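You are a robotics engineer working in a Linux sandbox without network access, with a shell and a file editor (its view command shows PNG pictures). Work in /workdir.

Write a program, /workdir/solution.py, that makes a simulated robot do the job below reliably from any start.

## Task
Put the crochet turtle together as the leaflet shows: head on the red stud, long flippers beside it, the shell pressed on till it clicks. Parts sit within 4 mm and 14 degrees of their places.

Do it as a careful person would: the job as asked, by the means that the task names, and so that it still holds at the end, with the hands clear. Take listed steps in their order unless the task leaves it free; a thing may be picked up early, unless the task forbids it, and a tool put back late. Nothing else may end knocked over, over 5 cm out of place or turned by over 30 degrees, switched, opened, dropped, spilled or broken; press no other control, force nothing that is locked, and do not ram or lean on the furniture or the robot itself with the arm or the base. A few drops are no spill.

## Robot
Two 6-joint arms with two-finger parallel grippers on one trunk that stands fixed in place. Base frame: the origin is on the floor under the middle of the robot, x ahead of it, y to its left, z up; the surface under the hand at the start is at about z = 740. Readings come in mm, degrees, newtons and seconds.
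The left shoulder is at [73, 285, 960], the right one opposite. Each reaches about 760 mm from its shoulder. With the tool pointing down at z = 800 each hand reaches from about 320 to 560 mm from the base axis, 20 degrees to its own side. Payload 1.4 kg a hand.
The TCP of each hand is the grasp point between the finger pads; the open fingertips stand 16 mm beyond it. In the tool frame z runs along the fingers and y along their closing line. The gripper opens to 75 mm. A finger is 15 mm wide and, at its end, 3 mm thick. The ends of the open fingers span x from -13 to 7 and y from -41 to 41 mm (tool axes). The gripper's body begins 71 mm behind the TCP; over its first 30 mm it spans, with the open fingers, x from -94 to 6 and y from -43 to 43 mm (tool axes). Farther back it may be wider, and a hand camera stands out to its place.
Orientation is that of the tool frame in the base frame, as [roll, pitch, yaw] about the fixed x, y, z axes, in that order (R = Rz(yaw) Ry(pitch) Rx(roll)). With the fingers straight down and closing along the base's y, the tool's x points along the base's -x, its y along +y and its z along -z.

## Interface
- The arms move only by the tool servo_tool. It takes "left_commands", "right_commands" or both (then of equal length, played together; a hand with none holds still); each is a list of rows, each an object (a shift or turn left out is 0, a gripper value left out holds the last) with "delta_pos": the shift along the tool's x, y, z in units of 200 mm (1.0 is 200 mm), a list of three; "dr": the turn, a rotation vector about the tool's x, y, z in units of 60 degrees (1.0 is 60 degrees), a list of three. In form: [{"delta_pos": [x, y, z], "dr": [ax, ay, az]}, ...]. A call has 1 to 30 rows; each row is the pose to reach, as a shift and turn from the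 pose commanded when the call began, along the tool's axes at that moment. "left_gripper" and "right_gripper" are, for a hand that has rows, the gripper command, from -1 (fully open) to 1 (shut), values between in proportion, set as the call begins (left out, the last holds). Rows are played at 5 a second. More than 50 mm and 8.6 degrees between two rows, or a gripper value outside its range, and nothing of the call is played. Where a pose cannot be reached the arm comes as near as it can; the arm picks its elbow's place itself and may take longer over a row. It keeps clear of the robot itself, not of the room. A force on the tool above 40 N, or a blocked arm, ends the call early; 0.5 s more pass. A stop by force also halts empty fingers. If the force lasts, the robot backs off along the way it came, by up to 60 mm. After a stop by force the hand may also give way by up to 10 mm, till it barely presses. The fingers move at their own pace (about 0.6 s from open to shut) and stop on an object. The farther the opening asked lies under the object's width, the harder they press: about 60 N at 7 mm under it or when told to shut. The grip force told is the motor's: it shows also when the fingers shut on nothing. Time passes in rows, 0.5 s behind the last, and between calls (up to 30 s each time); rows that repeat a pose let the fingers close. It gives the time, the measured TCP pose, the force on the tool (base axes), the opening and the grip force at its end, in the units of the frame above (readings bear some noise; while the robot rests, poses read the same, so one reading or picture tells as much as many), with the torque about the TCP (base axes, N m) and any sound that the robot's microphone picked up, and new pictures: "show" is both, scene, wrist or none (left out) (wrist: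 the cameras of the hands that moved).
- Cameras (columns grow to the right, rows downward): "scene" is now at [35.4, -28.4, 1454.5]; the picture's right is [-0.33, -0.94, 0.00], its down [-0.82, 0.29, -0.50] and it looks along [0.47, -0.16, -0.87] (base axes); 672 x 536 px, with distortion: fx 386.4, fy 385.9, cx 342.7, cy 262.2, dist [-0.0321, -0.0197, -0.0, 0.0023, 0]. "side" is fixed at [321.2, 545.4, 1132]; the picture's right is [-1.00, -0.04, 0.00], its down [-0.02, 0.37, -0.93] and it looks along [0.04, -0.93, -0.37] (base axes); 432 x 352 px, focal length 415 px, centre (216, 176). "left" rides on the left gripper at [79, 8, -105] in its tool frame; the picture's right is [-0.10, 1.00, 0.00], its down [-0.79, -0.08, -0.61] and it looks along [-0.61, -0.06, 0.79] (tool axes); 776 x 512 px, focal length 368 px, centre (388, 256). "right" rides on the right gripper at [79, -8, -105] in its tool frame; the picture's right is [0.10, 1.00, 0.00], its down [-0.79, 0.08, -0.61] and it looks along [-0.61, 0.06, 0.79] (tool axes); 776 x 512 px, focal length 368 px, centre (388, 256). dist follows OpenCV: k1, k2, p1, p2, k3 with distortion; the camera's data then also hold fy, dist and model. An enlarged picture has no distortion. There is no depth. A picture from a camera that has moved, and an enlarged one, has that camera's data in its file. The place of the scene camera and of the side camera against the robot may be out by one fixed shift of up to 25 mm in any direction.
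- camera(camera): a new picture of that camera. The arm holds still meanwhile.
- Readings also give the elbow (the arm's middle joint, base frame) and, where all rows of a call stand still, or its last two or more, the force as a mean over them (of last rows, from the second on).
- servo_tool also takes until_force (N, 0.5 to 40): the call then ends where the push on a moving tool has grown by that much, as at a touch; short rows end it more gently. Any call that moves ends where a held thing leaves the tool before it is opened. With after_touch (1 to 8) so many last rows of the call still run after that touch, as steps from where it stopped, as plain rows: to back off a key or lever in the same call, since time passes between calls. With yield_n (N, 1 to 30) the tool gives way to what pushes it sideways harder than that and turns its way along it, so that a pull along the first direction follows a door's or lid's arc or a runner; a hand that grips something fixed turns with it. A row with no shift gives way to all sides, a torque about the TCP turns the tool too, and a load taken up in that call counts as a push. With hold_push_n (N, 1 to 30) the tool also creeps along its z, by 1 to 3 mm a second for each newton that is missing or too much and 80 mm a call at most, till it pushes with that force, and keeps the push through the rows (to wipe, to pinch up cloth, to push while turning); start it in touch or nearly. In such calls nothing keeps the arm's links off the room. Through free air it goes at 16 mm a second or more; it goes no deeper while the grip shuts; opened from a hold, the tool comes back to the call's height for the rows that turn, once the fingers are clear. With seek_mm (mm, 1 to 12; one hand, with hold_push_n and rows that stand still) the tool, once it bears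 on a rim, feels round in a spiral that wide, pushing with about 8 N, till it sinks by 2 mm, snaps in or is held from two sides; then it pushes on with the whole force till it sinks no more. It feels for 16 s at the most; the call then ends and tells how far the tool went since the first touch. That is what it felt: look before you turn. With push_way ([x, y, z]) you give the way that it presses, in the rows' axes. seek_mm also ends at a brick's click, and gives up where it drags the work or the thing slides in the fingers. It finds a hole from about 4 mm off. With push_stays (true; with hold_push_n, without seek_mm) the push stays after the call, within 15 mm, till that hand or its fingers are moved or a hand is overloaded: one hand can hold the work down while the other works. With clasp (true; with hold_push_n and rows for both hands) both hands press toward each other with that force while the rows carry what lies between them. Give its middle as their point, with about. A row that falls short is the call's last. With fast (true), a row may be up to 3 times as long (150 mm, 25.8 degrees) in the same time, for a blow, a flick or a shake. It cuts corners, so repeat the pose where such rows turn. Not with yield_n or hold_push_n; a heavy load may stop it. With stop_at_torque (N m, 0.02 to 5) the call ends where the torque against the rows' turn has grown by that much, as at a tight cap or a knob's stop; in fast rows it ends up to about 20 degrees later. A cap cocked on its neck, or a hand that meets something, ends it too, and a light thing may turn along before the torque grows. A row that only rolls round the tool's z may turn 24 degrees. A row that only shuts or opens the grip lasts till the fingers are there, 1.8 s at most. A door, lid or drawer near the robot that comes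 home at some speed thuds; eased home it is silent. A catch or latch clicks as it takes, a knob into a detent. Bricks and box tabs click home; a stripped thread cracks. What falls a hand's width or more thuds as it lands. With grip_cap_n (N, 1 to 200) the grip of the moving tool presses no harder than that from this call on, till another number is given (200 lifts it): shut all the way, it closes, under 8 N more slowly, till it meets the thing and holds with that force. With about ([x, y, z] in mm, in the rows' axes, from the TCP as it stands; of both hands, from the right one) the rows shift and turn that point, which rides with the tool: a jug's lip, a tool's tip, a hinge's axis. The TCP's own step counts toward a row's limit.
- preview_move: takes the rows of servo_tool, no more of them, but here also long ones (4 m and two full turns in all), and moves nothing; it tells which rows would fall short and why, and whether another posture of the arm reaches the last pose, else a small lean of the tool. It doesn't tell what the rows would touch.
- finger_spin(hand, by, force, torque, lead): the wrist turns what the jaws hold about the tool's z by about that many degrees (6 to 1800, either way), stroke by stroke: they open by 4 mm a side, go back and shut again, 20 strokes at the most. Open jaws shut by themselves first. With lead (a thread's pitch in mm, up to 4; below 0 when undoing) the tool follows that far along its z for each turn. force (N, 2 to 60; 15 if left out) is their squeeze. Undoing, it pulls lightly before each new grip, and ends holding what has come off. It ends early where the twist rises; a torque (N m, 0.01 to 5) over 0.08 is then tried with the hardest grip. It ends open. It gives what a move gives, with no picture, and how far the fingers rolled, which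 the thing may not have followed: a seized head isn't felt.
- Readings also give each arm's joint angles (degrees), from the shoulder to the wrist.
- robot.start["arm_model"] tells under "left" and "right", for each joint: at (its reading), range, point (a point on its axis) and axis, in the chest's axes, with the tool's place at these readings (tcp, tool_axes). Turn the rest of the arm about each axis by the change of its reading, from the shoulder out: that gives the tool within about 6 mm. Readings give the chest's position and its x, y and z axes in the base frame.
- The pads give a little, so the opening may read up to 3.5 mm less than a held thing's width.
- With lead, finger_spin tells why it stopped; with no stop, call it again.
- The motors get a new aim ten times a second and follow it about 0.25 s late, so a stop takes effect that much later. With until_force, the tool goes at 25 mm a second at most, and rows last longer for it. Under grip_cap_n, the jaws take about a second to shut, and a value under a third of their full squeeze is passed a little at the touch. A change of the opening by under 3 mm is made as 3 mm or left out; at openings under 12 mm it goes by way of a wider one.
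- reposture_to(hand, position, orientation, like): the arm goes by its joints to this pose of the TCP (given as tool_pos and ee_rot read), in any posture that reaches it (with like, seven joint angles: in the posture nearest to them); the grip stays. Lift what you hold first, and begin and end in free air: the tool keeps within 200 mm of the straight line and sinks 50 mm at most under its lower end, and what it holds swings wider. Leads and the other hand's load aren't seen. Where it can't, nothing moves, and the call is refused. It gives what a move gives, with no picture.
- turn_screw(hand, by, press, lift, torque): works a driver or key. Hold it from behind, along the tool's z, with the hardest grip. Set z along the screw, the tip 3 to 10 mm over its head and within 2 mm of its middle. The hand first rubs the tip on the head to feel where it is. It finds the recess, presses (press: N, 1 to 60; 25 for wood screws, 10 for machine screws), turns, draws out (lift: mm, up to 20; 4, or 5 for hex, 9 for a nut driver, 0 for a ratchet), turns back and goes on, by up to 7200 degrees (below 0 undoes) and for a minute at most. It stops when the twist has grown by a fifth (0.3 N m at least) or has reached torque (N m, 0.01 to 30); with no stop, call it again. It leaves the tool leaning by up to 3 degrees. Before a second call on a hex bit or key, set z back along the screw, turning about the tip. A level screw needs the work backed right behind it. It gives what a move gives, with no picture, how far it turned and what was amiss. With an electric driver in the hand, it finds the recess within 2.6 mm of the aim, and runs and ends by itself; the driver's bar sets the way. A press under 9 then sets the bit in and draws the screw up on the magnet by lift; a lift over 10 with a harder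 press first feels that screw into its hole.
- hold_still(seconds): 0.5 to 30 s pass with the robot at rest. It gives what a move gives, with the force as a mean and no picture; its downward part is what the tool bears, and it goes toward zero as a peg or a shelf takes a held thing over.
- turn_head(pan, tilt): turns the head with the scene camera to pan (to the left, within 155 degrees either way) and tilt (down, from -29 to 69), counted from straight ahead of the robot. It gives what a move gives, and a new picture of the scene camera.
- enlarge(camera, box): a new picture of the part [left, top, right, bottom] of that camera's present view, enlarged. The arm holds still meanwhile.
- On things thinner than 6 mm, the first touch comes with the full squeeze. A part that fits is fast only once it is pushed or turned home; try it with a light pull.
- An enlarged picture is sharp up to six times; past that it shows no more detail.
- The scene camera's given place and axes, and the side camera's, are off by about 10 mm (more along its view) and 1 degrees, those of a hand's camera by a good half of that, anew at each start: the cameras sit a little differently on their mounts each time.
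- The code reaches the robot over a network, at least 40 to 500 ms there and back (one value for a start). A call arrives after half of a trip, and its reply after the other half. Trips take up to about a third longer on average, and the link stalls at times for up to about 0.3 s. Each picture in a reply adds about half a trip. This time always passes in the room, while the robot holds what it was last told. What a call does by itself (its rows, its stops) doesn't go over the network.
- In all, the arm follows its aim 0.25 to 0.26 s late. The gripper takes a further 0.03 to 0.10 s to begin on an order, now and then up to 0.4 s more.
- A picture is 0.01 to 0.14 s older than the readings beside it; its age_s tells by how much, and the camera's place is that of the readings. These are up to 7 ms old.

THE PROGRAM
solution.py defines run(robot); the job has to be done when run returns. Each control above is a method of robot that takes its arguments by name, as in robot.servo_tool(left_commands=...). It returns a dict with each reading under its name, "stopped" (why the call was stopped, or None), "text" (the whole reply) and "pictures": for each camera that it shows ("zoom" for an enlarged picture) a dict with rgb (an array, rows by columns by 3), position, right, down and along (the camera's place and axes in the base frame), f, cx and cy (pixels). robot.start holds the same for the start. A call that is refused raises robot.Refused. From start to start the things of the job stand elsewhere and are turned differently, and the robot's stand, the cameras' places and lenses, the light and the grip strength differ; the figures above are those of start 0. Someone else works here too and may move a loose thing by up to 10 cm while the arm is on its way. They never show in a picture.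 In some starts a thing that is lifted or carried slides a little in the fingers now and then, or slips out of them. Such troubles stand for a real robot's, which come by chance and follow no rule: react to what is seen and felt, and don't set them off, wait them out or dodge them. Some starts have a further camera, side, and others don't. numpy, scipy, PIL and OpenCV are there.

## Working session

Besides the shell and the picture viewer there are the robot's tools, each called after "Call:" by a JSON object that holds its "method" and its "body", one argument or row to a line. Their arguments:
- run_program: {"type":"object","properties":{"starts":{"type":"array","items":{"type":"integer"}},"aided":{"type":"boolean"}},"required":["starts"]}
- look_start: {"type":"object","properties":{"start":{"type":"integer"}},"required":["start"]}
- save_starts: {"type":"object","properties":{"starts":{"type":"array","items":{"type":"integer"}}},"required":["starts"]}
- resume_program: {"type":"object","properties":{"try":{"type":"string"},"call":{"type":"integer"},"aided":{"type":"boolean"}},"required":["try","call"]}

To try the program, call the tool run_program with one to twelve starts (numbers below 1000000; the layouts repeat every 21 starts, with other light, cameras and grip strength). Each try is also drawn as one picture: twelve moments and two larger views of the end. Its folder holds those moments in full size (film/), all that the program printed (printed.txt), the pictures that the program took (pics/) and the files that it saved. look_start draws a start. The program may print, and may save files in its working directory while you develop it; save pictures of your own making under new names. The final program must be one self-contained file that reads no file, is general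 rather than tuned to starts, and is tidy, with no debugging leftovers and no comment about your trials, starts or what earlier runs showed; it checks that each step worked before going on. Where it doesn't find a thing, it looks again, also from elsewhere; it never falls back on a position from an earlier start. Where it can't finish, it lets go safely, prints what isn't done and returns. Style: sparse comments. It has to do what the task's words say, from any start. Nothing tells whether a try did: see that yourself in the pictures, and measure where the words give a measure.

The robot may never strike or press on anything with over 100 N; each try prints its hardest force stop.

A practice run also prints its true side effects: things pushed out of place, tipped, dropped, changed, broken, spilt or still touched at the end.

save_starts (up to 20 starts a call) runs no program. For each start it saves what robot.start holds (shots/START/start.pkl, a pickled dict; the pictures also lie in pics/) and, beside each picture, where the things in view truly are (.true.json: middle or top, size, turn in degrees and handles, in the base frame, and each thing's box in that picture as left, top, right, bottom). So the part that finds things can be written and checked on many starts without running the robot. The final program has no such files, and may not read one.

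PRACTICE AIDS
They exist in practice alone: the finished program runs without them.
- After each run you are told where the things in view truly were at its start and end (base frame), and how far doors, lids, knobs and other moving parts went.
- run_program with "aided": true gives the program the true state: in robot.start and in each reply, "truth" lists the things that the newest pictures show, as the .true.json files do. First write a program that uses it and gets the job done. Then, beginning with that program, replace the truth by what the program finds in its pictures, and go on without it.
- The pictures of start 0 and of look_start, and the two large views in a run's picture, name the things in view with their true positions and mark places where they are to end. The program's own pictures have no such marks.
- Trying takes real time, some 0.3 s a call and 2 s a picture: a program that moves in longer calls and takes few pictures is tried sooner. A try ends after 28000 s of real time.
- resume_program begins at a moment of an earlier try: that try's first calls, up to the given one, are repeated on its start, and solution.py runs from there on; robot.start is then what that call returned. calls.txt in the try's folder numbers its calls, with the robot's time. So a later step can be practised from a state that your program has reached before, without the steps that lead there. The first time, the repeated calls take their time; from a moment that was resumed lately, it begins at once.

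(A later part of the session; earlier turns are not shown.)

```bash
cd /workdir && cat src/c_hand.py src/d_table.py
```

```text
# The arms

DOWN = turn(y=180)


class Hand:
    """One arm. Its poses are true ones: readings corrected by the calibration."""

    def __init__(self, robot, name):
        self.robot, self.name, self.calibration = robot, name, Calibration()
        arm = robot.start["arm_model"][name]
        joints = [i for i, (low, high) in enumerate(arm["range"]) if high > low]
        point, tool = np.array(arm["point"])[joints], np.array(arm["tool_axes"])
        wrist = point[5] + tool[2] * ((point[4] - point[5]) @ tool[2])
        self.base = np.r_[point[0, :2], point[1, 2]] + robot.start["chest position"]
        self.reach_out = norm((point[1] - point[0])[:2])
        self.links = norm(point[2] - point[1]), norm(point[3] - point[2]), norm(wrist - point[3])
        self.tip = tool @ (arm["tcp"] - wrist) * [1, 0, 1]
        self.note(robot.start)
        self.aim = self.read
        # Limits in the geometric angles of joints(); the elbow keeps off its stretched pose.
        spare = np.array(arm["range"])[joints] - np.array(arm["at"])[joints, None]
        self.limits = self.joints(self.read)[:, None] + spare
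        self.limits[0], self.limits[4], self.limits[5] = (-110, 110), (-85, 85), arm["range"][joints[5]]
        self.limits[2, 0] = 10
        self.whole = robot.start["pictures"][name]
        self.mount = self.told_mount = inv(self.read) @ told_pose(self.whole)
        self.certainty = 0.45
        self.rest = shift(330, self.base[1], 1130) @ turn(y=-50) @ DOWN
        self.load = self.held = self.origin = None

    def note(self, reply):
        R = Rotation.from_euler("xyz", reply[self.name + "_ee_rot"], degrees=True).as_matrix()
        self.read = frame(R, reply[self.name + "_tool_pos"])
        self.opening, self.force = reply[self.name + "_opening"], reply[self.name + "_ft_force"]
        self.heard = reply.get("heard")

    def wrist(self, T):
        return T[..., :3, 3] - T[..., :3, :3] @ self.tip - self.base

    def joints(self, T):
        """Inverse kinematics for a pose or a stack of poses."""
        w, x, z = self.wrist(T), T[..., :3, 0], T[..., :3, 2]
        swing = np.arctan2(w[..., 1], w[..., 0])
        c, s = np.cos(swing), np.sin(swing)
        pitch = np.arctan2(z[..., 0] * c + z[..., 1] * s, z[..., 2]) % (2 * np.pi)
        side = np.arcsin(z[..., 0] * s - z[..., 1] * c)
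        hinge = np.stack([np.cos(pitch) * c, np.cos(pitch) * s, -np.sin(pitch)], -1)
        roll = np.arctan2((np.cross(hinge, x) * z).sum(-1), (hinge * x).sum(-1))
        upper, fore, last = self.links
        r = np.hypot(w[..., 0], w[..., 1]) - self.reach_out - last * np.sin(pitch)
        h = w[..., 2] - last * np.cos(pitch)
        elbow = np.arccos(np.clip((r * r + h * h - upper ** 2 - fore ** 2) / (2 * upper * fore), -1, 1))
        shoulder = np.arctan2(r, h) - np.arctan2(fore * np.sin(elbow), upper + fore * np.cos(elbow))
        return np.degrees(np.stack([swing, shoulder, elbow, pitch - shoulder - elbow, side, roll], -1))

    def chain(self, q):
        """The tool's pose, and a point and the direction of each joint's axis."""
        steps = [self.base, (self.reach_out, 0, 0), *[(0, 0, link) for link in self.links], (0, 0, 0)]
        T, points, axes = np.eye(4), [], []
        for step, axis, angle in zip(steps, (2, 1, 1, 1, 0, 2), q):
            T = T @ frame(rot(np.eye(3)[axis] * angle), step)
            points.append(T[:3, 3])
            axes.append(T[:3, axis])
        return T @ shift(*self.tip), np.array(points), np.array(axes)

    def corrected(self, T, sign=1):
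        q = self.joints(T)
        return self.chain(q + sign * self.calibration.offsets)[0] @ inv(self.chain(q)[0]) @ T

    @property
    def pose(self):
        return self.corrected(self.read)

    def spare(self, T):
        """Degrees left to the nearest joint limit."""
        q = self.joints(T)
        read = q - self.calibration.offsets
        left = np.minimum(read - self.limits[:, 0], self.limits[:, 1] - read)
        left[..., 2] = np.minimum(left[..., 2], q[..., 2] - self.limits[2, 0]) / 2
        return left.min(-1)

    def play(self, poses, opening=None, **options):
        """Plays poses, given as the robot reads them."""
        if opening is not None:
            options[self.name + "_gripper"] = float(np.clip(1 - opening / 37.5, -1, 1))
        for i in range(0, len(poses), 22):
            chunk = poses[i:i + 22]
            rows = [dict(delta_pos=(T[:3, 3] / 200).tolist(), dr=(rotvec(T) / 60).tolist())
                    for T in inv(self.aim) @ chunk]
            reply = self.robot.servo_tool(**{self.name + "_commands": rows}, **options)
            self.note(reply)
            self.aim = self.read if reply["stopped"] or "out of reach" in reply["text"] else chunk[-1]
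            if "out of reach" in reply["text"]: debug('SHORT', reply["text"][reply["text"].index("out of reach"):][:200])  # DEBUG
            if reply["stopped"]:
                raise Trouble(f"the {self.name} arm was stopped: {reply['stopped']}")

    def between(self, a, b, pace):
        """Rows from a to b, with the wrist on an arc round the shoulder."""
        qa, qb, wa, wb = self.joints(a), self.joints(b), self.wrist(a), self.wrist(b)
        dq = qb - qa
        angle = np.hypot(abs(dq[0]) + abs(dq[5]), abs(dq[1:4].sum()) + abs(dq[4]))
        count = int(max((norm(wb - wa) + 1.5 * angle) / pace, angle / 7.5)) + 1
        rows = []
        for t in np.arange(1, count) / count:
            q = qa + t * dq
            R = self.chain(q)[0][:3, :3]
            r = (1 - t) * norm(wa[:2]) + t * norm(wb[:2])
            w = np.array([r * np.cos(np.radians(q[0])), r * np.sin(np.radians(q[0])), wa[2] + t * (wb[2] - wa[2])])
            rows.append(frame(R, self.base + w + R @ self.tip))
        return rows + [b]

    def path(self, poses, pace):
        return [T for a, b in zip(poses, poses[1:]) for T in self.between(a, b, pace)]

    def go(self, *targets, pace=30, opening=None):
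        rows = self.path([self.aim] + [self.corrected(T, -1) for T in targets], pace)
        self.play(rows + rows[-1:], opening)
        if norm((self.read - rows[-1])[:3, 3]) > 30:
            raise Trouble(f"the {self.name} arm fell short")

    def drawn_in(self, T):
        """The same posture of the wrist, in the middle of the arm's working space."""
        w = self.wrist(T)
        swing = turn(z=-22 * np.sign(self.base[1]) - self.joints(T)[0])
        inward = np.r_[w[:2], 0] * (340 / norm(w[:2]) - 1)
        return shift(*self.base) @ swing @ shift(*inward - self.base) @ T

    def nudge(self, T, point=(0, 0, 0), pace=4, opening=None):
        """Turns and shifts the aim by what the tool lacks to the pose T, exactly so for one point of it."""
        want = self.corrected(T, -1)
        R = want[:3, :3] @ self.read[:3, :3].T
        goal = frame(R, apply(want, point) - R @ apply(self.read, point)) @ self.aim
        self.play(self.between(self.aim, goal, pace) + [goal], opening)

    def creep(self, step, pace=4):
        goal = shift(*step) @ self.aim
        self.play(self.between(self.aim, goal, pace) + [goal])

    def settle(self, T, point=(0, 0, 0), within=(1, 1), tries=4):
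        """Works against the joints' friction till a point of the tool is in place, across and in height."""
        for _ in range(tries):
            miss = apply(T, point) - apply(self.pose, point)
            if norm(miss) > 25 or norm(miss[:2]) < within[0] and abs(miss[2]) < within[1]:
                break
            self.creep(0.8 * miss)

    def grip(self, opening, rows=3, **options):
        self.play([self.aim] * rows, opening, **options)

    def look(self, points):
        picture = zoom(self.robot, self.name, self.whole, apply(inv(self.pose @ self.mount), points))
        self.read = told_pose(picture) @ inv(self.told_mount)
        return View(picture, self.pose @ self.mount)

    def fingers(self):
        return finger_model(self.opening), self.pose

    def calibrate(self):
        """Finds where the camera sits from the outline of the open fingers."""
        view = self.look(apply(self.pose, bar(-40, 15, 70, -30, 25)))
        model, slack = finger_model(self.opening), (12, 12, 12, 0.4, 0.4, 0.4)
        for (x, y), z in product([(0, 0), (6, 0), (-6, 0), (0, 6), (0, -6)], (0, 10, -10, 20, -20)):
            T, _ = view.fit(model, view.pose @ shift(x, y, z) @ view.back @ self.pose, (12, 8, 5), slack)
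            T, score = view.fit(model, T, (4, 2.5, 1.5, 0.9), slack)
            if score > self.certainty:
                self.mount, self.certainty = inv(T) @ view.pose, score
            if score > 0.62:
                break
        debug('calibrate', self.name, self.certainty, self.mount[:3, 3])  # DEBUG

    def learn(self, name, T, noise):
        """Feeds a sighting to the calibration and returns it as it reads afterwards."""
        relative = inv(self.pose) @ T
        _, points, axes = self.chain(self.joints(self.pose))
        J = np.c_[np.radians(np.cross(axes, T[:3, 3] - points)), axes].T
        self.calibration.update(name, T, J, noise)
        return self.pose @ relative


# Surveying the table

# Circles x, radius and height that cover each part.
FOOTPRINTS = dict(head=[(0, 10, 17), (15, 8, 17), (43, 20, 38), (53, 20, 38)],
                  long=[(0, 9, 17), (15, 7, 17), (38, 15, 20), (55, 16, 20), (75, 14, 19)],
                  short=[(0, 9, 17), (15, 7, 17), (38, 15, 21), (48, 15, 21)],
                  tail=[(0, 9, 17), (15, 7, 17), (33, 11, 17), (46, 9, 16), (59, 6, 13)],
                  belly=[(0, 60, 23), (0, 11, 35)], shell=[(0, 63, 20), (0, 50, 33), (0, 32, 40), (0, 15, 61)])
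# Hues of the top view, relative to the table's wood.
HUES = dict(wood=(0, 0), green=(0.57, -0.53), white=(0.22, 0.35), teal=(1.22, 0.34), red=(-1.0, 0.5))
CELL = 2.0
XS, YS = np.arange(140, 780, CELL), np.arange(-700, 460, CELL)
GRID = np.stack(np.broadcast_arrays(XS[:, None], YS, TABLE + 10), -1)
PLATE_FRONT, PLATE_TOP = 186, 852
UPRIGHT = (20, 20, 0.5, 0.3, 0.3, 20)


class Part:
    def __init__(self, kind, pose):
        self.kind, self.pose, self.model = kind, pose, MODELS[kind]

    def circles(self):
        return np.array([[*apply(self.pose, (x, 0, high)), r] for x, r, high in FOOTPRINTS[self.kind]])

    def skirt(self):
        """Points round the part's foot, in its own frame."""
        return np.concatenate([lathe([(r, 0)], x, n=int(6 + r / 3)) for x, r, _ in FOOTPRINTS[self.kind]])

    def middle(self):
        return apply(self.pose, self.skirt()).mean(0)


def limb_at(belly, seat):
    return Part(seat[0], belly @ seat_pose(seat[1]))


def gap(points, parts):
    """How far each set of points keeps from the parts."""
    least = np.full(points.shape[:-2], 1e3)
    for x, y, top, r in (circle for part in parts for circle in part.circles()):
        across = np.hypot(points[..., 0] - x, points[..., 1] - y) - r
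        least = np.minimum(least, np.maximum(across, points[..., 2] - top).min(-1))
    return least


def top_view(views):
    """A mask over GRID for each hue; later pictures cover earlier ones."""
    label = np.full(GRID.shape[:2], -1)
    for view in views:
        q, depth = view.project(np.eye(4), GRID)
        tint = view.sample(q)
        seen = view.inside(q) & (depth > 50)
        seen &= tint[..., 0] > np.median(tint[seen][:, 0]) - 2
        core = seen & (abs(GRID[..., 0] - 400) < 130) & (abs(GRID[..., 1]) < 400)
        hue = tint[seen][:, 1:] - np.median(tint[core][:, 1:], axis=0)
        label[seen] = norm(hue[:, None] - np.array(list(HUES.values())), axis=2).argmin(1)
    return {name: label == i for i, name in enumerate(HUES)}


def share(mask, points):
    """The share of each set of points that falls on the mask."""
    i = np.clip(np.rint((points[..., 0] - XS[0]) / CELL), 0, len(XS) - 1).astype(int)
    j = np.clip(np.rint((points[..., 1] - YS[0]) / CELL), 0, len(YS) - 1).astype(int)
    return mask[i, j].mean(-1)


class Table:
    """The parts in the given views, and the table's bounds: wall, near edge and the leaflets' foot."""

    def __init__(self, views, filled):
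        self.views, self.masks = views, top_view(views)
        labels, _ = ndimage.label(ndimage.binary_opening(self.masks["wood"], np.ones((5, 5))))
        wood = labels == np.bincount(labels.ravel(), labels.ravel() > 0).argmax()
        self.near = np.median(XS[wood[:, abs(YS) < 300].argmax(0)])
        self.wall = np.percentile(YS[wood[abs(XS - self.near - 160) < 130].argmax(1)], 65)
        self.far = ndimage.grey_opening(ndimage.grey_closing((wood * XS[:, None]).max(0), 70), 50)
        self.far[YS < self.wall + 30] = np.interp(self.wall + 30, YS, self.far)
        inside = (GRID[..., 0] > self.near) & (GRID[..., 0] < self.far) & (GRID[..., 1] > self.wall)
        self.masks = {name: mask & inside for name, mask in self.masks.items()}
        self.belly, self.shell = self.find_belly(), self.find_shell()
        self.seated = {seat: limb_at(self.belly.pose, seat) for seat in filled if self.belly}
        self.seated = {seat: limb for seat, limb in self.seated.items()
                       if share(self.masks["green"], apply(limb.pose, lathe([(3, 0), (7, 0)], 43))) > 0.3}
        self.loose = self.find_limbs()

    def parts(self, *without):
        parts = [self.belly, self.shell, *self.seated.values(), *self.loose]
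        return [part for part in parts if part and part not in without]

    def view_of(self, T):
        return min(self.views, key=lambda view: abs(view.project(T, (0, 0, 0))[0] / view.size - 0.5).max())

    def match(self, kind, T, slack=UPRIGHT):
        return self.view_of(T).fit(MODELS[kind], T, (8, 5, 3, 2, 1.5), slack)

    def disc_of(self, mask, radius, least):
        kernel = cv2.getStructuringElement(cv2.MORPH_ELLIPSE, (int(radius / CELL) * 2 + 1,) * 2)
        cover = cv2.filter2D(mask.astype(np.float32), -1, kernel / kernel.sum())
        return GRID.reshape(-1, 3)[cover.argmax(), :2] if cover.max() > least else None

    def find_belly(self):
        centre = self.disc_of(self.masks["white"] | self.masks["red"], 58, 0.55)
        if centre is not None:
            poses = [flat(*centre, yaw) for yaw in range(0, 360, 4)]
            stud = lathe([(2, 0), (4, 0), (7, 0)], STUD_RING, n=8)
            red = share(self.masks["red"], np.array([apply(T, stud) for T in poses]))
            if red.max() > 0.1:
                return Part("belly", self.match("belly", poses[red.argmax()])[0])

    def find_shell(self):
        centre = self.disc_of(self.masks["teal"] & (GRID[..., 1] < 400), 62, 0.55)
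        if centre is not None:
            return Part("shell", flat(*self.match("shell", flat(*centre, 0))[0][:2, 3], 0))

    def find_limbs(self):
        """Lays each kind of limb, turned every way, on the green patches."""
        green = self.masks["green"]
        centres = GRID[::2, ::2][(ndimage.distance_transform_edt(green) * CELL > 5)[::2, ::2]]
        guesses = []
        for kind in dict(SEATS):
            body = MODELS[kind].corners[0]
            rim = body[ConvexHull(body[:, :2]).vertices] * [1, 1, 0]
            middle = (rim.max(0) + rim.min(0)) / 2
            out = (rim - middle) / norm(rim - middle, axis=1)[:, None]
            tab = np.array([(x, y, 0) for x in (6, 10, 14, 18) for y in (-4, 0, 4)])
            for yaw in range(0, 360, 10):
                def on(mask, points):
                    return share(mask, centres[:, None] + apply(turn(z=yaw), points - middle))
                score = on(green, rim - 2 * out) - on(green, rim + 5 * out)
                score += 0.6 * on(self.masks["red" if kind == "head" else "white"], tab)
                guesses += [(score[i], kind, *centres[i, :2], yaw, middle) for i in np.flatnonzero(score > 0.75)]
        limbs, taken = [], list(self.seated.values())
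        for _, kind, x, y, yaw, middle in sorted(guesses, key=lambda guess: -guess[0]):
            wanted = sum(name == kind for name, _ in SEATS) - sum(limb.kind == kind for limb in taken)
            if wanted and gap(np.array([[x, y, TABLE]]), taken) > 3:
                taken.append(Part(kind, flat(x, y, yaw) @ shift(*-middle)))
                limbs.append(Part(kind, level(self.match(kind, taken[-1].pose)[0])))
        return limbs

    def room(self, points):
        """How far each set of points keeps from the wall, the leaning leaflets and the robot's plate."""
        x, y, z = np.moveaxis(points, -1, 0)
        leaflet = 0.8 * (np.interp(y, YS, self.far) + 0.55 * (z - TABLE) - x)
        plate = np.maximum(x - PLATE_FRONT, z - PLATE_TOP)
        return np.min([y - self.wall - 12, leaflet - 8, plate], axis=(0, -1))
```

```bash
cd /workdir && cat src/e_plan.py
```

```text
# Planning

# Where each part is gripped: how far along it, its width there, the height of the fingertips.
GRIPS = dict(head=(47, 42, 9), long=(47, 31, 3), short=(43, 30, 3), tail=(35, 20, 2.5),
             belly=(0, 21, 13), shell=(0, 28, 42))
FINGERTIP, STAND_OFF = 12.5, 55
LEANS = list(product((0, -15, 15, -30, 30), (0, -12, 12, -23, 23)))
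Move = namedtuple("Move", "hand grasp part goal seat", defaults=[None])


class Grasp:
    def __init__(self, kind, yaw=0, pitch=0, roll=0):
        x, self.width, z = GRIPS[kind]
        z += 6 * np.sin(np.radians(abs(pitch))) + self.width / 2 * np.sin(np.radians(abs(roll)))
        self.pose = shift(x, 0, z) @ turn(z=yaw) @ turn(x=roll) @ turn(y=pitch) @ DOWN @ shift(z=-FINGERTIP)
        self.opening = self.width + 15
        self.cost = abs(pitch) / 25 + abs(roll) / 7
        self.key = kind, yaw, pitch, roll


def grasps(kind, leans=((0, 0),)):
    yaws = range(0, 360, 20) if kind in ("belly", "shell") else (0, 180)
    return [Grasp(kind, yaw, *lean) for lean in leans for yaw in yaws]


def hand_outline(opening):
    """Points on the fingers, the gripper's body, the camera and the wrist."""
    y = opening / 2
    half = np.array([(-6, y + 3, FINGERTIP), (6, y + 3, FINGERTIP), (0, y, FINGERTIP), (6, y + 8, -13),
                     (-28, y + 8, -13), (-40, y + 14, -29), (-51, y + 20, -45), (6, y + 20, -45), (-70, 30, -39),
                     (-94, 43, -57), (-94, 0, -57), (6, 43, -71), (100, 22, -105), (-44, 50, -166), (-94, 30, -166)])
    return np.r_[half, half * [1, -1, 1]]


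def places(xs, ys, yaws):
    return np.array([flat(*place) for place in product(xs, ys, yaws)])


class Planner:
    """Chooses the next move. Costs count roughly in moves; inf stands for impossible."""

    def __init__(self, table, hands, failures):
        self.table, self.hands, self.failures = table, hands, failures
        self.todo = [seat for seat in SEATS if seat not in table.seated]

    def cost(self, hand, grasp, poses, obstacles=(), spare_needed=2):
        tools = poses @ grasp.pose
        spare = np.minimum(hand.spare(tools), hand.spare(tools @ shift(z=-STAND_OFF)))
        points = apply(tools, hand_outline(grasp.opening))
        above = apply(tools @ shift(z=-STAND_OFF), hand_outline(grasp.opening))
        clear = np.min([gap(points, obstacles), self.table.room(points), self.table.room(above)], axis=0)
        cost = grasp.cost + np.maximum(0, 14 - spare) / 10 + np.maximum(0, 8 - clear) / 8
        cost += 0.7 * self.failures[hand.name, grasp.key]
        return np.where((spare > spare_needed) & (clear > -3), cost, np.inf)

    def ways(self, part, choice):
        """Cost, hand and grasp of the ways to take a part, the best first."""
        ways = [(self.cost(hand, grasp, part.pose, self.table.parts(part)), hand, grasp)
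                for hand in self.hands for grasp in choice]
        return sorted((way for way in ways if way[0] < np.inf), key=lambda way: way[0])

    def seat_costs(self, bellies, seat, spare_needed=2):
        """For each hand, the cost of filling a seat with the belly at these poses."""
        poses = bellies @ seat_pose(seat[1])
        supported = (poses @ shift(x=50))[..., 0, 3] > self.table.near + 12
        fits = supported & (self.table.room(apply(poses, limb_at(np.eye(4), seat).skirt())) > 0)
        costs = [self.cost(hand, Grasp(seat[0]), poses, (), spare_needed) for hand in self.hands]
        return np.where(fits, costs, np.inf)

    def in_the_way(self, part, bellies, seats):
        """Whether a part lies where the belly, these limbs or the fingers that bring them have to go."""
        points = [self.table.belly.skirt()]
        for seat in seats:
            limb, grasp = limb_at(np.eye(4), seat), Grasp(seat[0])
            points += [apply(limb.pose, limb.skirt()), apply(limb.pose @ grasp.pose, hand_outline(grasp.opening))]
        return gap(apply(bellies, np.concatenate(points)), [part]) < 7

    def relay(self, part, site):
        """Moves a part to a free spot, if possible one from which it can go straight to its seat."""
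        table = self.table
        spots = places(np.arange(table.near + 15, 600, 25), np.arange(table.wall + 40, 400, 25), range(0, 360, 30))
        turtle = [Part("belly", site)] + [limb_at(site, seat) for seat in SEATS]
        obstacles = table.parts(part) + turtle
        skirts = apply(spots, part.skirt())
        free = (skirts[..., 0].min(1) > table.near + 10) & (table.room(skirts) > 12)
        free &= share(table.masks["wood"], skirts) > 0.8
        spots, clear = spots[free], gap(skirts[free], obstacles)
        spots, clear = spots[clear > 16], clear[clear > 16]
        ways = self.ways(part, grasps(part.kind, LEANS))[:10]
        if not ways or not len(spots):
            raise Trouble(f"no way to move the {part.kind} was found")
        seats = [seat for seat in self.todo if seat[0] == part.kind][:1]
        finishers = self.seat_costs(site, seats[0]) if seats else [
            min(self.cost(hand, grasp, site) for grasp in grasps(part.kind)) for hand in self.hands]
        ready, onward = np.full(len(spots), 20.0), []
        for hand, finish in zip(self.hands, finishers):
            costs = [self.cost(hand, grasp, spots, obstacles, 6) for grasp in grasps(part.kind)]
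            ready = np.minimum(ready, finish + (costs[0] if seats else np.min(costs, axis=0)))
            onward += costs
        value = np.min([ready] + [1.5 + cost + (cost + ready).min() for cost in onward], axis=0)
        value += np.maximum(0, 35 - clear) / 40
        value += sum(norm((spots - T)[:, :2, 3], axis=1) for T in (part.pose, site)) / 600
        totals = np.array([value + cost + self.cost(hand, grasp, spots, obstacles, 6) for cost, hand, grasp in ways])
        i, j = np.unravel_index(totals.argmin(), totals.shape)
        if totals[i, j] == np.inf:
            raise Trouble(f"no free spot for the {part.kind} was found")
        return Move(*ways[i][1:], part, spots[j])

    def move_belly(self):
        """Takes the belly to where the open seats are within reach, after clearing that place."""
        table, belly = self.table, self.table.belly
        sites = places(np.arange(table.near + 70, 500, 12), range(-180, 181, 20), range(0, 360, 8))
        costs = np.array([self.seat_costs(sites, seat, 6) for seat in self.todo])
        easiest = costs.min(1)
        total = np.minimum(easiest, 6).sum(0) + easiest[0]
        for seat in table.seated:
            skirts = apply(sites @ seat_pose(seat[1]), table.seated[seat].skirt())
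            total[(skirts[..., 0].min(1) < table.near) | (table.room(skirts) < 0)] = np.inf
        best = total.argsort()[:1500]
        sites, costs, total = sites[best], costs[..., best], total[best]
        others = table.parts(belly, *table.seated.values())
        for part in others:
            own = [i for i, seat in enumerate(self.todo) if seat[0] == part.kind]
            direct = np.zeros(len(sites), bool)
            for _, hand, _ in self.ways(part, [Grasp(part.kind)]):
                direct |= (costs[own, self.hands.index(hand)] < np.inf).any(0)
            total += 0.5 * ~direct + self.in_the_way(part, sites, SEATS) * (0.5 + 0.5 * direct if own else 2)
        total += norm((sites - belly.pose)[:, :2, 3], axis=1) / 300
        ways = self.ways(belly, grasps("belly", LEANS[::5]))[:40]
        totals = np.array([total + cost + self.cost(hand, grasp, sites, (), 6) for cost, hand, grasp in ways])
        if not ways or totals.min() == np.inf:
            raise Trouble("no place for the belly was found")
        i, j = np.unravel_index(totals.argmin(), totals.shape)
        for part in others:
            if self.in_the_way(part, sites[j], table.seated):
                return self.relay(part, sites[j])
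        return Move(*ways[i][1:], belly, sites[j])

    def next_move(self):
        table, belly = self.table, self.table.belly.pose
        if not self.todo:
            return self.shell_move()
        seat, costs = self.todo[0], np.array([self.seat_costs(belly, seat) for seat in self.todo])
        if costs[0].min() == np.inf or not table.seated and costs.min(1).max() == np.inf and self.may_roam:
            return self.move_belly()
        blockers = [part for part in table.parts(table.belly, *table.seated.values())
                    if self.in_the_way(part, belly, [seat])]
        limbs = [limb for limb in table.loose if limb.kind == seat[0]]
        if not limbs:
            raise Trouble(f"the {seat[0]} wasn't found")
        options = [(cost + costs[0, self.hands.index(hand)], Move(hand, grasp, limb, belly, seat))
                   for limb in limbs if set(blockers) <= {limb} for cost, hand, grasp in self.ways(limb, [Grasp(seat[0])])]
        cost, move = min(options, key=lambda option: option[0], default=(np.inf, None))
        if cost < costs[0].min() + 2:
            return move
        return self.relay((blockers or limbs)[0], belly)

    def shell_move(self):
        shell, belly = self.table.shell, self.table.belly.pose
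        if not shell:
            raise Trouble("the shell wasn't found")
        goals = places(belly[:1, 3], belly[1:2, 3], range(0, 360, 10))
        options = []
        for cost, hand, grasp in self.ways(shell, grasps("shell")):
            rolls = abs(hand.joints(goals @ grasp.pose)[:, 5]) + abs(hand.joints(shell.pose @ grasp.pose)[5])
            totals = cost + self.cost(hand, grasp, shift(z=RIM_TOP) @ goals, (), 4) + rolls / 200
            options.append((totals.min(), Move(hand, grasp, shell, goals[totals.argmin()], "shell")))
        cost, move = min(options, key=lambda option: option[0], default=(np.inf, None))
        return move if cost < 4 else self.relay(shell, belly)

    may_roam = True
```

```bash
cd /workdir && cat src/f_job.py
```

```text
# The job

EYELET = np.array([0, 0, 14.0])
STUD_TOUCH, PIN_TOUCH = 12, 35
# How far one sighting can be trusted: x, y, z, tilt about x and y, yaw.
NOISE = dict(belly=(1, 1, 1, 0.4, 0.4, 0.5), shell=(1, 1, 1, 1.5, 1.5, 500))


def region(kind, T, margin):
    points = np.concatenate(MODELS[kind].corners)
    low, high = points.min(0), points.max(0)
    return apply(T, bar(low[0] - margin, high[0] + margin, high[1] + margin, 0, high[2]))


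def upright(T, point):
    """The level pose that keeps a point of T in its place."""
    return frame(rot([0, 0, yaw_of(T)]), apply(T, point)) @ shift(*-np.asarray(point))


class Job:
    def __init__(self, robot):
        self.robot = robot
        self.hands = [Hand(robot, "left"), Hand(robot, "right")]
        self.table = self.anchor = self.drift = self.belly = None
        self.pan = self.whole = None
        self.filled, self.failures = [], Counter()

    # Looking

    def scene_views(self, pan):
        if pan != self.pan:
            self.pan, self.whole = pan, self.robot.turn_head(pan=pan, tilt=60)["pictures"]["scene"]
        back, fix = inv(told_pose(self.whole)), np.eye(4) if self.anchor is None else self.anchor
        tiles = [apply(back @ shift(y=y), bar(200, 680, 270, TABLE, TABLE)) for y in (-370, 150)]
        pictures = [zoom(self.robot, "scene", self.whole, tile) for tile in tiles]
        return [View(picture, fix @ told_pose(picture)) for picture in pictures]

    def survey(self):
        self.table = Table(self.scene_views(-10), self.filled)
        debug('survey', [(p.kind, p.pose[:2, 3].round().tolist(), round(yaw_of(p.pose))) for p in self.table.parts(*self.table.seated.values())], list(self.table.seated))  # DEBUG

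    def anchor_scene(self):
        """Finds how far the head camera is off, from the belly as a hand sees it."""
        belly = self.table.belly
        hand = min(self.hands, key=lambda hand: norm(hand.base - belly.pose[:3, 3]))
        way = (belly.pose[:3, 3] - hand.base)[:2]
        spot = hand.base[:2] + way * np.clip(norm(way) - 60, 220, 420) / norm(way)
        self.travel(hand, flat(*spot, np.degrees(np.arctan2(way[1], way[0])), 870) @ DOWN)
        self.sight(hand, belly, 55)
        self.park(hand)
        self.survey()
        if self.table.belly:
            seen, _ = self.table.match("belly", self.table.belly.pose, (20, 20, 30, 1, 1, 20))
            if norm((belly.pose - seen)[:3, 3]) < 50:
                self.anchor = shift(*(belly.pose - seen)[:3, 3])
                debug('anchor', self.anchor[:3, 3])  # DEBUG

    def sight(self, hand, part, span=0):
        """Updates a part's pose from the hand's camera; it may be a span away."""
        view = hand.look(region(part.kind, part.pose, 10 + 0.8 * span))
        others = [hand.fingers()]
        if part is self.table.belly:
            others += [(limb.model, limb_at(part.pose, seat).pose) for seat, limb in self.table.seated.items()]
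        T, score = view.search(part.model, part.pose, span, others)
        debug(' sight', hand.name, part.kind, round(score, 2), six(inv(part.pose) @ T), 'z %.1f' % (T[2, 3] - TABLE))  # DEBUG
        if score < 0.35:
            raise Trouble(f"the {part.kind} isn't where it was seen")
        if part.kind == "shell":
            T = T @ turn(z=yaw_of(part.pose) - yaw_of(T))
        part.pose = hand.learn(part.kind, T, NOISE.get(part.kind, (1, 1, 2, 2, 2, 1)))

    def register(self, sighted, surveyed):
        """Shifts the other parts as a hand's sighting has shifted this one, and corrects the head camera."""
        self.drift = shift(*(sighted.pose - surveyed)[:2, 3])
        self.anchor = shift(*0.25 * self.drift[:2, 3]) @ self.anchor
        for part in self.table.parts(sighted):
            part.pose = self.drift @ part.pose

    def check_load(self, hand):
        """Looks how the load lies in the fingers."""
        load = hand.load
        view = hand.look(region(load.kind, hand.pose @ hand.held, 12))
        T, score = view.fit(load.model, hand.pose @ hand.held, (5, 3, 2, 1.2, 0.8), (20, 20, 20, 8, 8, 20), [hand.fingers()])
        debug(' load', round(score, 2), six(inv(hand.pose @ hand.held) @ T), hand.opening)  # DEBUG
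        if score < 0.3:
            raise Trouble(f"the {load.kind} isn't in the fingers")
        hand.held = inv(hand.pose) @ T

    # Moving

    def travel(self, hand, goal, opening=None):
        """Goes to a pose by the lowest way that keeps clear of everything."""
        points = hand_outline(opening or hand.opening)
        if hand.load:
            points = np.r_[points, apply(hand.held, hand.load.skirt())]
        obstacles = self.table.parts(hand.load)

        def raised(T, height):
            return T @ shift(z=max(0, TABLE + height - apply(T, points)[:, 2].min()) / T[2, 2])

        routes = []
        for height, detour in product((25, 40, 55, 78, 110), (False, True)):
            a, b = raised(hand.pose, height), raised(goal, height)
            route = [a, hand.drawn_in(a), hand.drawn_in(b), b] if detour else [a, b]
            rows = np.array(hand.path(route, 15))
            swept = apply(rows, points)
            room = self.table.room(swept)
            clear = min(gap(swept, obstacles).min() - 14, room.min() - min(8, room[0] - 2, room[-1] - 2),
                        5 * hand.spare(rows).min())
            routes.append((min(clear, 0), route))
            if clear >= 0:
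                break
        clear, route = max(routes, key=lambda route: route[0])
        debug(' travel', hand.name, len(routes), round(clear, 1), round(hand.spare(goal)))  # DEBUG
        if norm((route[0] - hand.pose)[:3, 3]) > 5:
            hand.go(route[0], pace=12)
        hand.go(*route[1:], goal, pace=22 if hand.load else 32, opening=opening)

    def park(self, hand):
        if norm((hand.read - hand.rest)[:3, 3]) > 40:
            if self.table:
                self.travel(hand, hand.rest, opening=75)
            else:
                hand.go(hand.rest, opening=75)

    def fetch(self, hand, part, grasp):
        def target(back=0):
            return upright(part.pose, grasp.pose[:3, 3]) @ grasp.pose @ shift(z=-back)

        hand.calibration.forget(part.kind)
        self.travel(hand, target(STAND_OFF), max(grasp.opening, 55))
        surveyed = part.pose
        self.sight(hand, part, 30)
        self.register(part, surveyed)
        hand.nudge(target(30), pace=10, opening=grasp.opening)
        self.sight(hand, part)
        hand.settle(target(28), within=(2, 5), tries=2)
        hand.nudge(target(3), pace=6)
        hand.settle(target(), within=(1.2, 1), tries=4)
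        debug(' at grasp', six(inv(target()) @ hand.pose), hand.force)  # DEBUG
        if norm((target() - hand.pose)[:3, 3]) > 5:
            raise Trouble(f"the fingers didn't get round the {part.kind}")
        hand.grip(0, 7, grip_cap_n=200 if part.kind in ("belly", "shell") else 45)
        debug(' gripped', hand.opening, six(inv(target()) @ hand.pose))  # DEBUG
        if not -7 < hand.opening - grasp.width < 5:
            raise Trouble(f"the grip on the {part.kind} failed")
        for each in self.hands:
            each.calibration.forget(part.kind)
        hand.load, hand.held, hand.origin = part, inv(hand.pose) @ part.pose, part.pose
        hand.nudge(hand.pose @ shift(z=-25), pace=7)
        self.check_load(hand)

    def let_go(self, hand):
        """Opens the fingers and backs away from what they held."""
        if hand.load:
            hand.load.pose = hand.pose @ hand.held
            hand.grip(GRIPS[hand.load.kind][1] + 15, 3, grip_cap_n=200)
        hand.load = None
        hand.nudge(hand.pose @ shift(z=-45), pace=9)

    def set_down(self, hand, goal):
        def target(height=0):
            return shift(z=height) @ goal @ inv(hand.held)

        self.travel(hand, target(22))
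        self.check_load(hand)
        hand.nudge(target(3), pace=6)
        hand.settle(target(-1), within=(3, 1.5), tries=2)
        debug(' set down', six(inv(goal) @ hand.pose @ hand.held), hand.force)  # DEBUG
        if (hand.pose - target())[2, 3] > 7:
            raise Trouble(f"the {hand.load.kind} didn't get down to the table")
        self.let_go(hand)

    # Fitting

    def thread(self, hand, place, point, touch, see):
        """Lowers the load till the hole at a point of it slips over a stud or pin that it meets at a height.

        place(height) is the load's pose above its seat. see() refreshes the belly's pose and the load's.
        """
        def miss():
            return apply(hand.pose @ hand.held, point) - apply(place(0), point)

        for _ in range(3):
            hand.nudge(place(touch + 7) @ inv(hand.held), apply(hand.held, point), pace=6)
            for _ in range(3):
                hand.settle(place(touch + 5) @ inv(hand.held), apply(hand.held, point), (0.8, 2))
                see()
                if norm(miss()[:2]) < 1.3:
                    break
            sink = miss()[2] - touch + 6
            for step in range(16):
                down = np.clip(sink, 0.5, 3.5)
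                sink -= down
                probe = np.array([np.cos(1.3 * step), np.sin(1.3 * step)]) * (step > 7)
                hand.creep([*np.clip(probe - miss()[:2], -2, 2), -down])
                debug('   step', miss(), hand.force)  # DEBUG
                if step % 4 == 3 or miss()[2] < touch - 4:
                    see()
                    if miss()[2] < touch - 3.5 and norm(miss()[:2]) < 2.2:
                        return miss
            debug(' MISSED')  # DEBUG
            hand.creep((0, 0, 12))
        raise Trouble(f"the {hand.load.kind} didn't slip into its place")

    def fit_limb(self, hand, seat):
        belly, limb = self.table.belly, hand.load

        def place(height):
            return belly.pose @ seat_pose(seat[1]) @ shift(z=height)

        def see(span=0):
            view = hand.look(np.r_[apply(place(0), bar(-60, 25, 62 + span / 2, 5, 20)),
                                   region(limb.kind, hand.pose @ hand.held, 4)])
            others = [hand.fingers()] + [(MODELS[at[0]], limb_at(belly.pose, at).pose) for at in self.table.seated]
            T, held_score = view.fit(limb.model, hand.pose @ hand.held, (4, 2.5, 1.5, 0.8), (3, 3, 3, 4, 4, 4),
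                                     others + [(belly.model, belly.pose)])
            B, score = view.search(belly.model, belly.pose, span, others + [(limb.model, T)])
            debug('  see %.2f %.2f' % (score, held_score), 'eye', six(inv(B @ seat_pose(seat[1]) @ shift(z=14)) @ T @ shift(z=14)), 'slid', six(inv(hand.pose @ hand.held @ shift(z=14)) @ T @ shift(z=14)), 'belly', six(inv(belly.pose) @ B)[:3])  # DEBUG
            if score < 0.35 or held_score < 0.25:
                raise Trouble(f"the belly and the {limb.kind} weren't seen together")
            hand.held = inv(hand.pose) @ T
            belly.pose = hand.learn("belly", B, NOISE["belly"]) if span else B

        self.travel(hand, place(34) @ inv(hand.held))
        see(30)
        miss = self.thread(hand, place, EYELET, STUD_TOUCH, see)
        hand.creep((0, 0, -max(miss()[2], 1)), pace=3)
        self.let_go(hand)
        self.table.seated[seat] = limb
        self.table.loose.remove(limb)
        if seat not in self.inspect(hand, [seat]):
            raise Trouble(f"the {seat[0]} doesn't sit in its place")
        self.filled = list(self.table.seated)

    def inspect(self, hand, seats):
        """Measures limbs against the belly; returns the poses of those that sit, in the belly's frame."""
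        belly, found = self.table.belly, {}
        limbs = {seat: limb_at(belly.pose, seat) for seat in self.table.seated}
        view = hand.look(np.concatenate([region("belly", belly.pose, 10)] +
                                        [region(seat[0], limbs[seat].pose, 8) for seat in seats]))
        others = [hand.fingers()] + [(limb.model, limb.pose) for limb in limbs.values()]
        B, score = view.search(belly.model, belly.pose, 10, others)
        if score < 0.35:
            raise Trouble("the belly isn't where it was seen")
        for seat in seats:
            place = limb_at(B, seat)
            T, limb_score = view.fit(place.model, place.pose, (6, 4, 2.5, 1.5, 0.9), (3, 3, 3, 3, 3, 8),
                                     [hand.fingers(), (belly.model, B)])
            off = inv(place.pose) @ T
            debug(' inspect', seat, '%.2f %.2f' % (score, limb_score), six(shift(z=-14) @ off @ shift(z=14)))  # DEBUG
            if limb_score > 0.3 and norm(apply(off, EYELET) - EYELET) < 5 and norm(rotvec(off)) < 12:
                found[seat] = inv(B) @ T
        belly.pose = self.belly = hand.learn("belly", B, NOISE["belly"])
        return found

    def fit_shell(self, move):
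        """The shell hides the belly from the hand's camera, so the limbs are measured first, to serve as marks."""
        hand, shell, belly = move.hand, move.part, self.table.belly

        def place(height):
            return flat(*belly.pose[:2, 3], yaw_of(move.goal), belly.pose[2, 3] + height)

        def see(span=0):
            view = hand.look(apply(belly.pose, lathe([(125, 0)])))
            T, held_score = view.fit(shell.model, hand.pose @ hand.held, slack=(5, 5, 5, 4, 4, 1), others=[hand.fingers()])
            B, score = view.search(marks, belly.pose, span, [hand.fingers(), (shell.model, T)], (10, 10, 1, 0.3, 0.3, 3))
            debug('  shell %.2f %.2f' % (held_score, score), 'slid', six(inv(hand.pose @ hand.held) @ T), 'belly', six(inv(belly.pose) @ B), 'rel', six(inv(B) @ T))  # DEBUG
            if score < 0.3 or held_score < 0.3:
                raise Trouble("the shell and the limbs weren't seen together")
            hand.held, belly.pose = inv(hand.pose) @ T, B

        self.travel(hand, place(60) @ move.grasp.pose)
        surveyed = belly.pose
        self.sight(hand, belly, 30)
        self.register(belly, surveyed)
        hand.nudge(place(42) @ move.grasp.pose, pace=8)
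        limbs, sighted = self.inspect(hand, SEATS), belly.pose
        marks = Model([(TINT_NAMES[tint], apply(T, corners)) for (kind, _), T in limbs.items()
                       for tint, corners in zip(MODELS[kind].tints, MODELS[kind].corners)])
        self.fetch(hand, shell, move.grasp)
        belly.pose = sighted
        self.travel(hand, place(58) @ inv(hand.held))
        see(15)
        lead = (hand.aim - hand.read)[:3, 3]
        clicked = self.press(hand, self.thread(hand, place, np.zeros(3), PIN_TOUCH, see), lead)
        self.let_go(hand)
        view = hand.look(apply(belly.pose, lathe([(125, 0)])))
        T, shell_score = view.search(shell.model, place(RIM_TOP), 10, [hand.fingers()])
        B, score = view.search(marks, belly.pose, 10, [hand.fingers(), (shell.model, T)])
        debug(' closed %.2f %.2f' % (shell_score, score), six(inv(B) @ T))  # DEBUG
        if not clicked:
            raise Trouble("the shell didn't click")

    def press(self, hand, miss, lead):
        """Presses the shell down till it clicks, then takes the push off again."""
        try:
            for _ in range(22):
                guided = miss()[2] > RIM_TOP + 3
                hand.creep([*-0.7 * miss()[:2] * guided, -4 if guided else -6])
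                debug('  press', miss(), hand.force, hand.heard)  # DEBUG
                if hand.heard or hand.force[2] > 34:
                    break
        except Trouble:
            return bool(hand.heard)
        clicked = bool(hand.heard)
        hand.creep((0, 0, (hand.read - hand.aim)[2, 3] + lead[2]), pace=12)
        return clicked

    # The whole

    def recover(self, hand):
        """Puts a load back where it came from, or else lets it go, and parks the hand."""
        if hand.load and hand.opening > GRIPS[hand.load.kind][1] - 8:
            try:
                self.set_down(hand, hand.origin)
            except Trouble:
                self.let_go(hand)
        elif hand.pose[2, 3] < TABLE + 100:
            hand.grip(max(hand.opening, 45), 2, grip_cap_n=200)
            hand.load = None
        self.park(hand)

    def step(self):
        """Makes one move; returns whether the turtle is finished."""
        self.survey()
        if not self.table.belly:
            raise Trouble("the belly wasn't found")
        if self.anchor is None:
            return self.anchor_scene()
        move = Planner(self.table, self.hands, self.failures).next_move()
        debug('MOVE', move.hand.name, move.grasp.key, move.goal[:2, 3], round(yaw_of(move.goal)), move.seat)  # DEBUG
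        self.failures[move.hand.name, move.grasp.key] += 1
        if move.seat == "shell":
            self.fit_shell(move)
        else:
            self.fetch(move.hand, move.part, move.grasp)
            if move.seat:
                self.fit_limb(move.hand, move.seat)
            else:
                self.set_down(move.hand, self.drift @ move.goal)
        self.failures[move.hand.name, move.grasp.key] -= 1
        self.park(move.hand)
        return move.seat == "shell"

    def work(self):
        for hand in self.hands:
            self.park(hand)
        for hand in self.hands:
            hand.calibrate()
        troubles = 0
        for _ in range(45):
            try:
                if self.step():
                    return print("The turtle is finished.")
            except (Trouble, self.robot.Refused) as trouble:
                print("Trouble:", trouble)
                troubles += 1
                for hand in self.hands:
                    self.recover(hand)
                if troubles > 5:
                    break
        print("Not done:", [seat[0] for seat in SEATS if seat not in self.filled] + ["shell"])


def run(robot):
    Job(robot).work()
```

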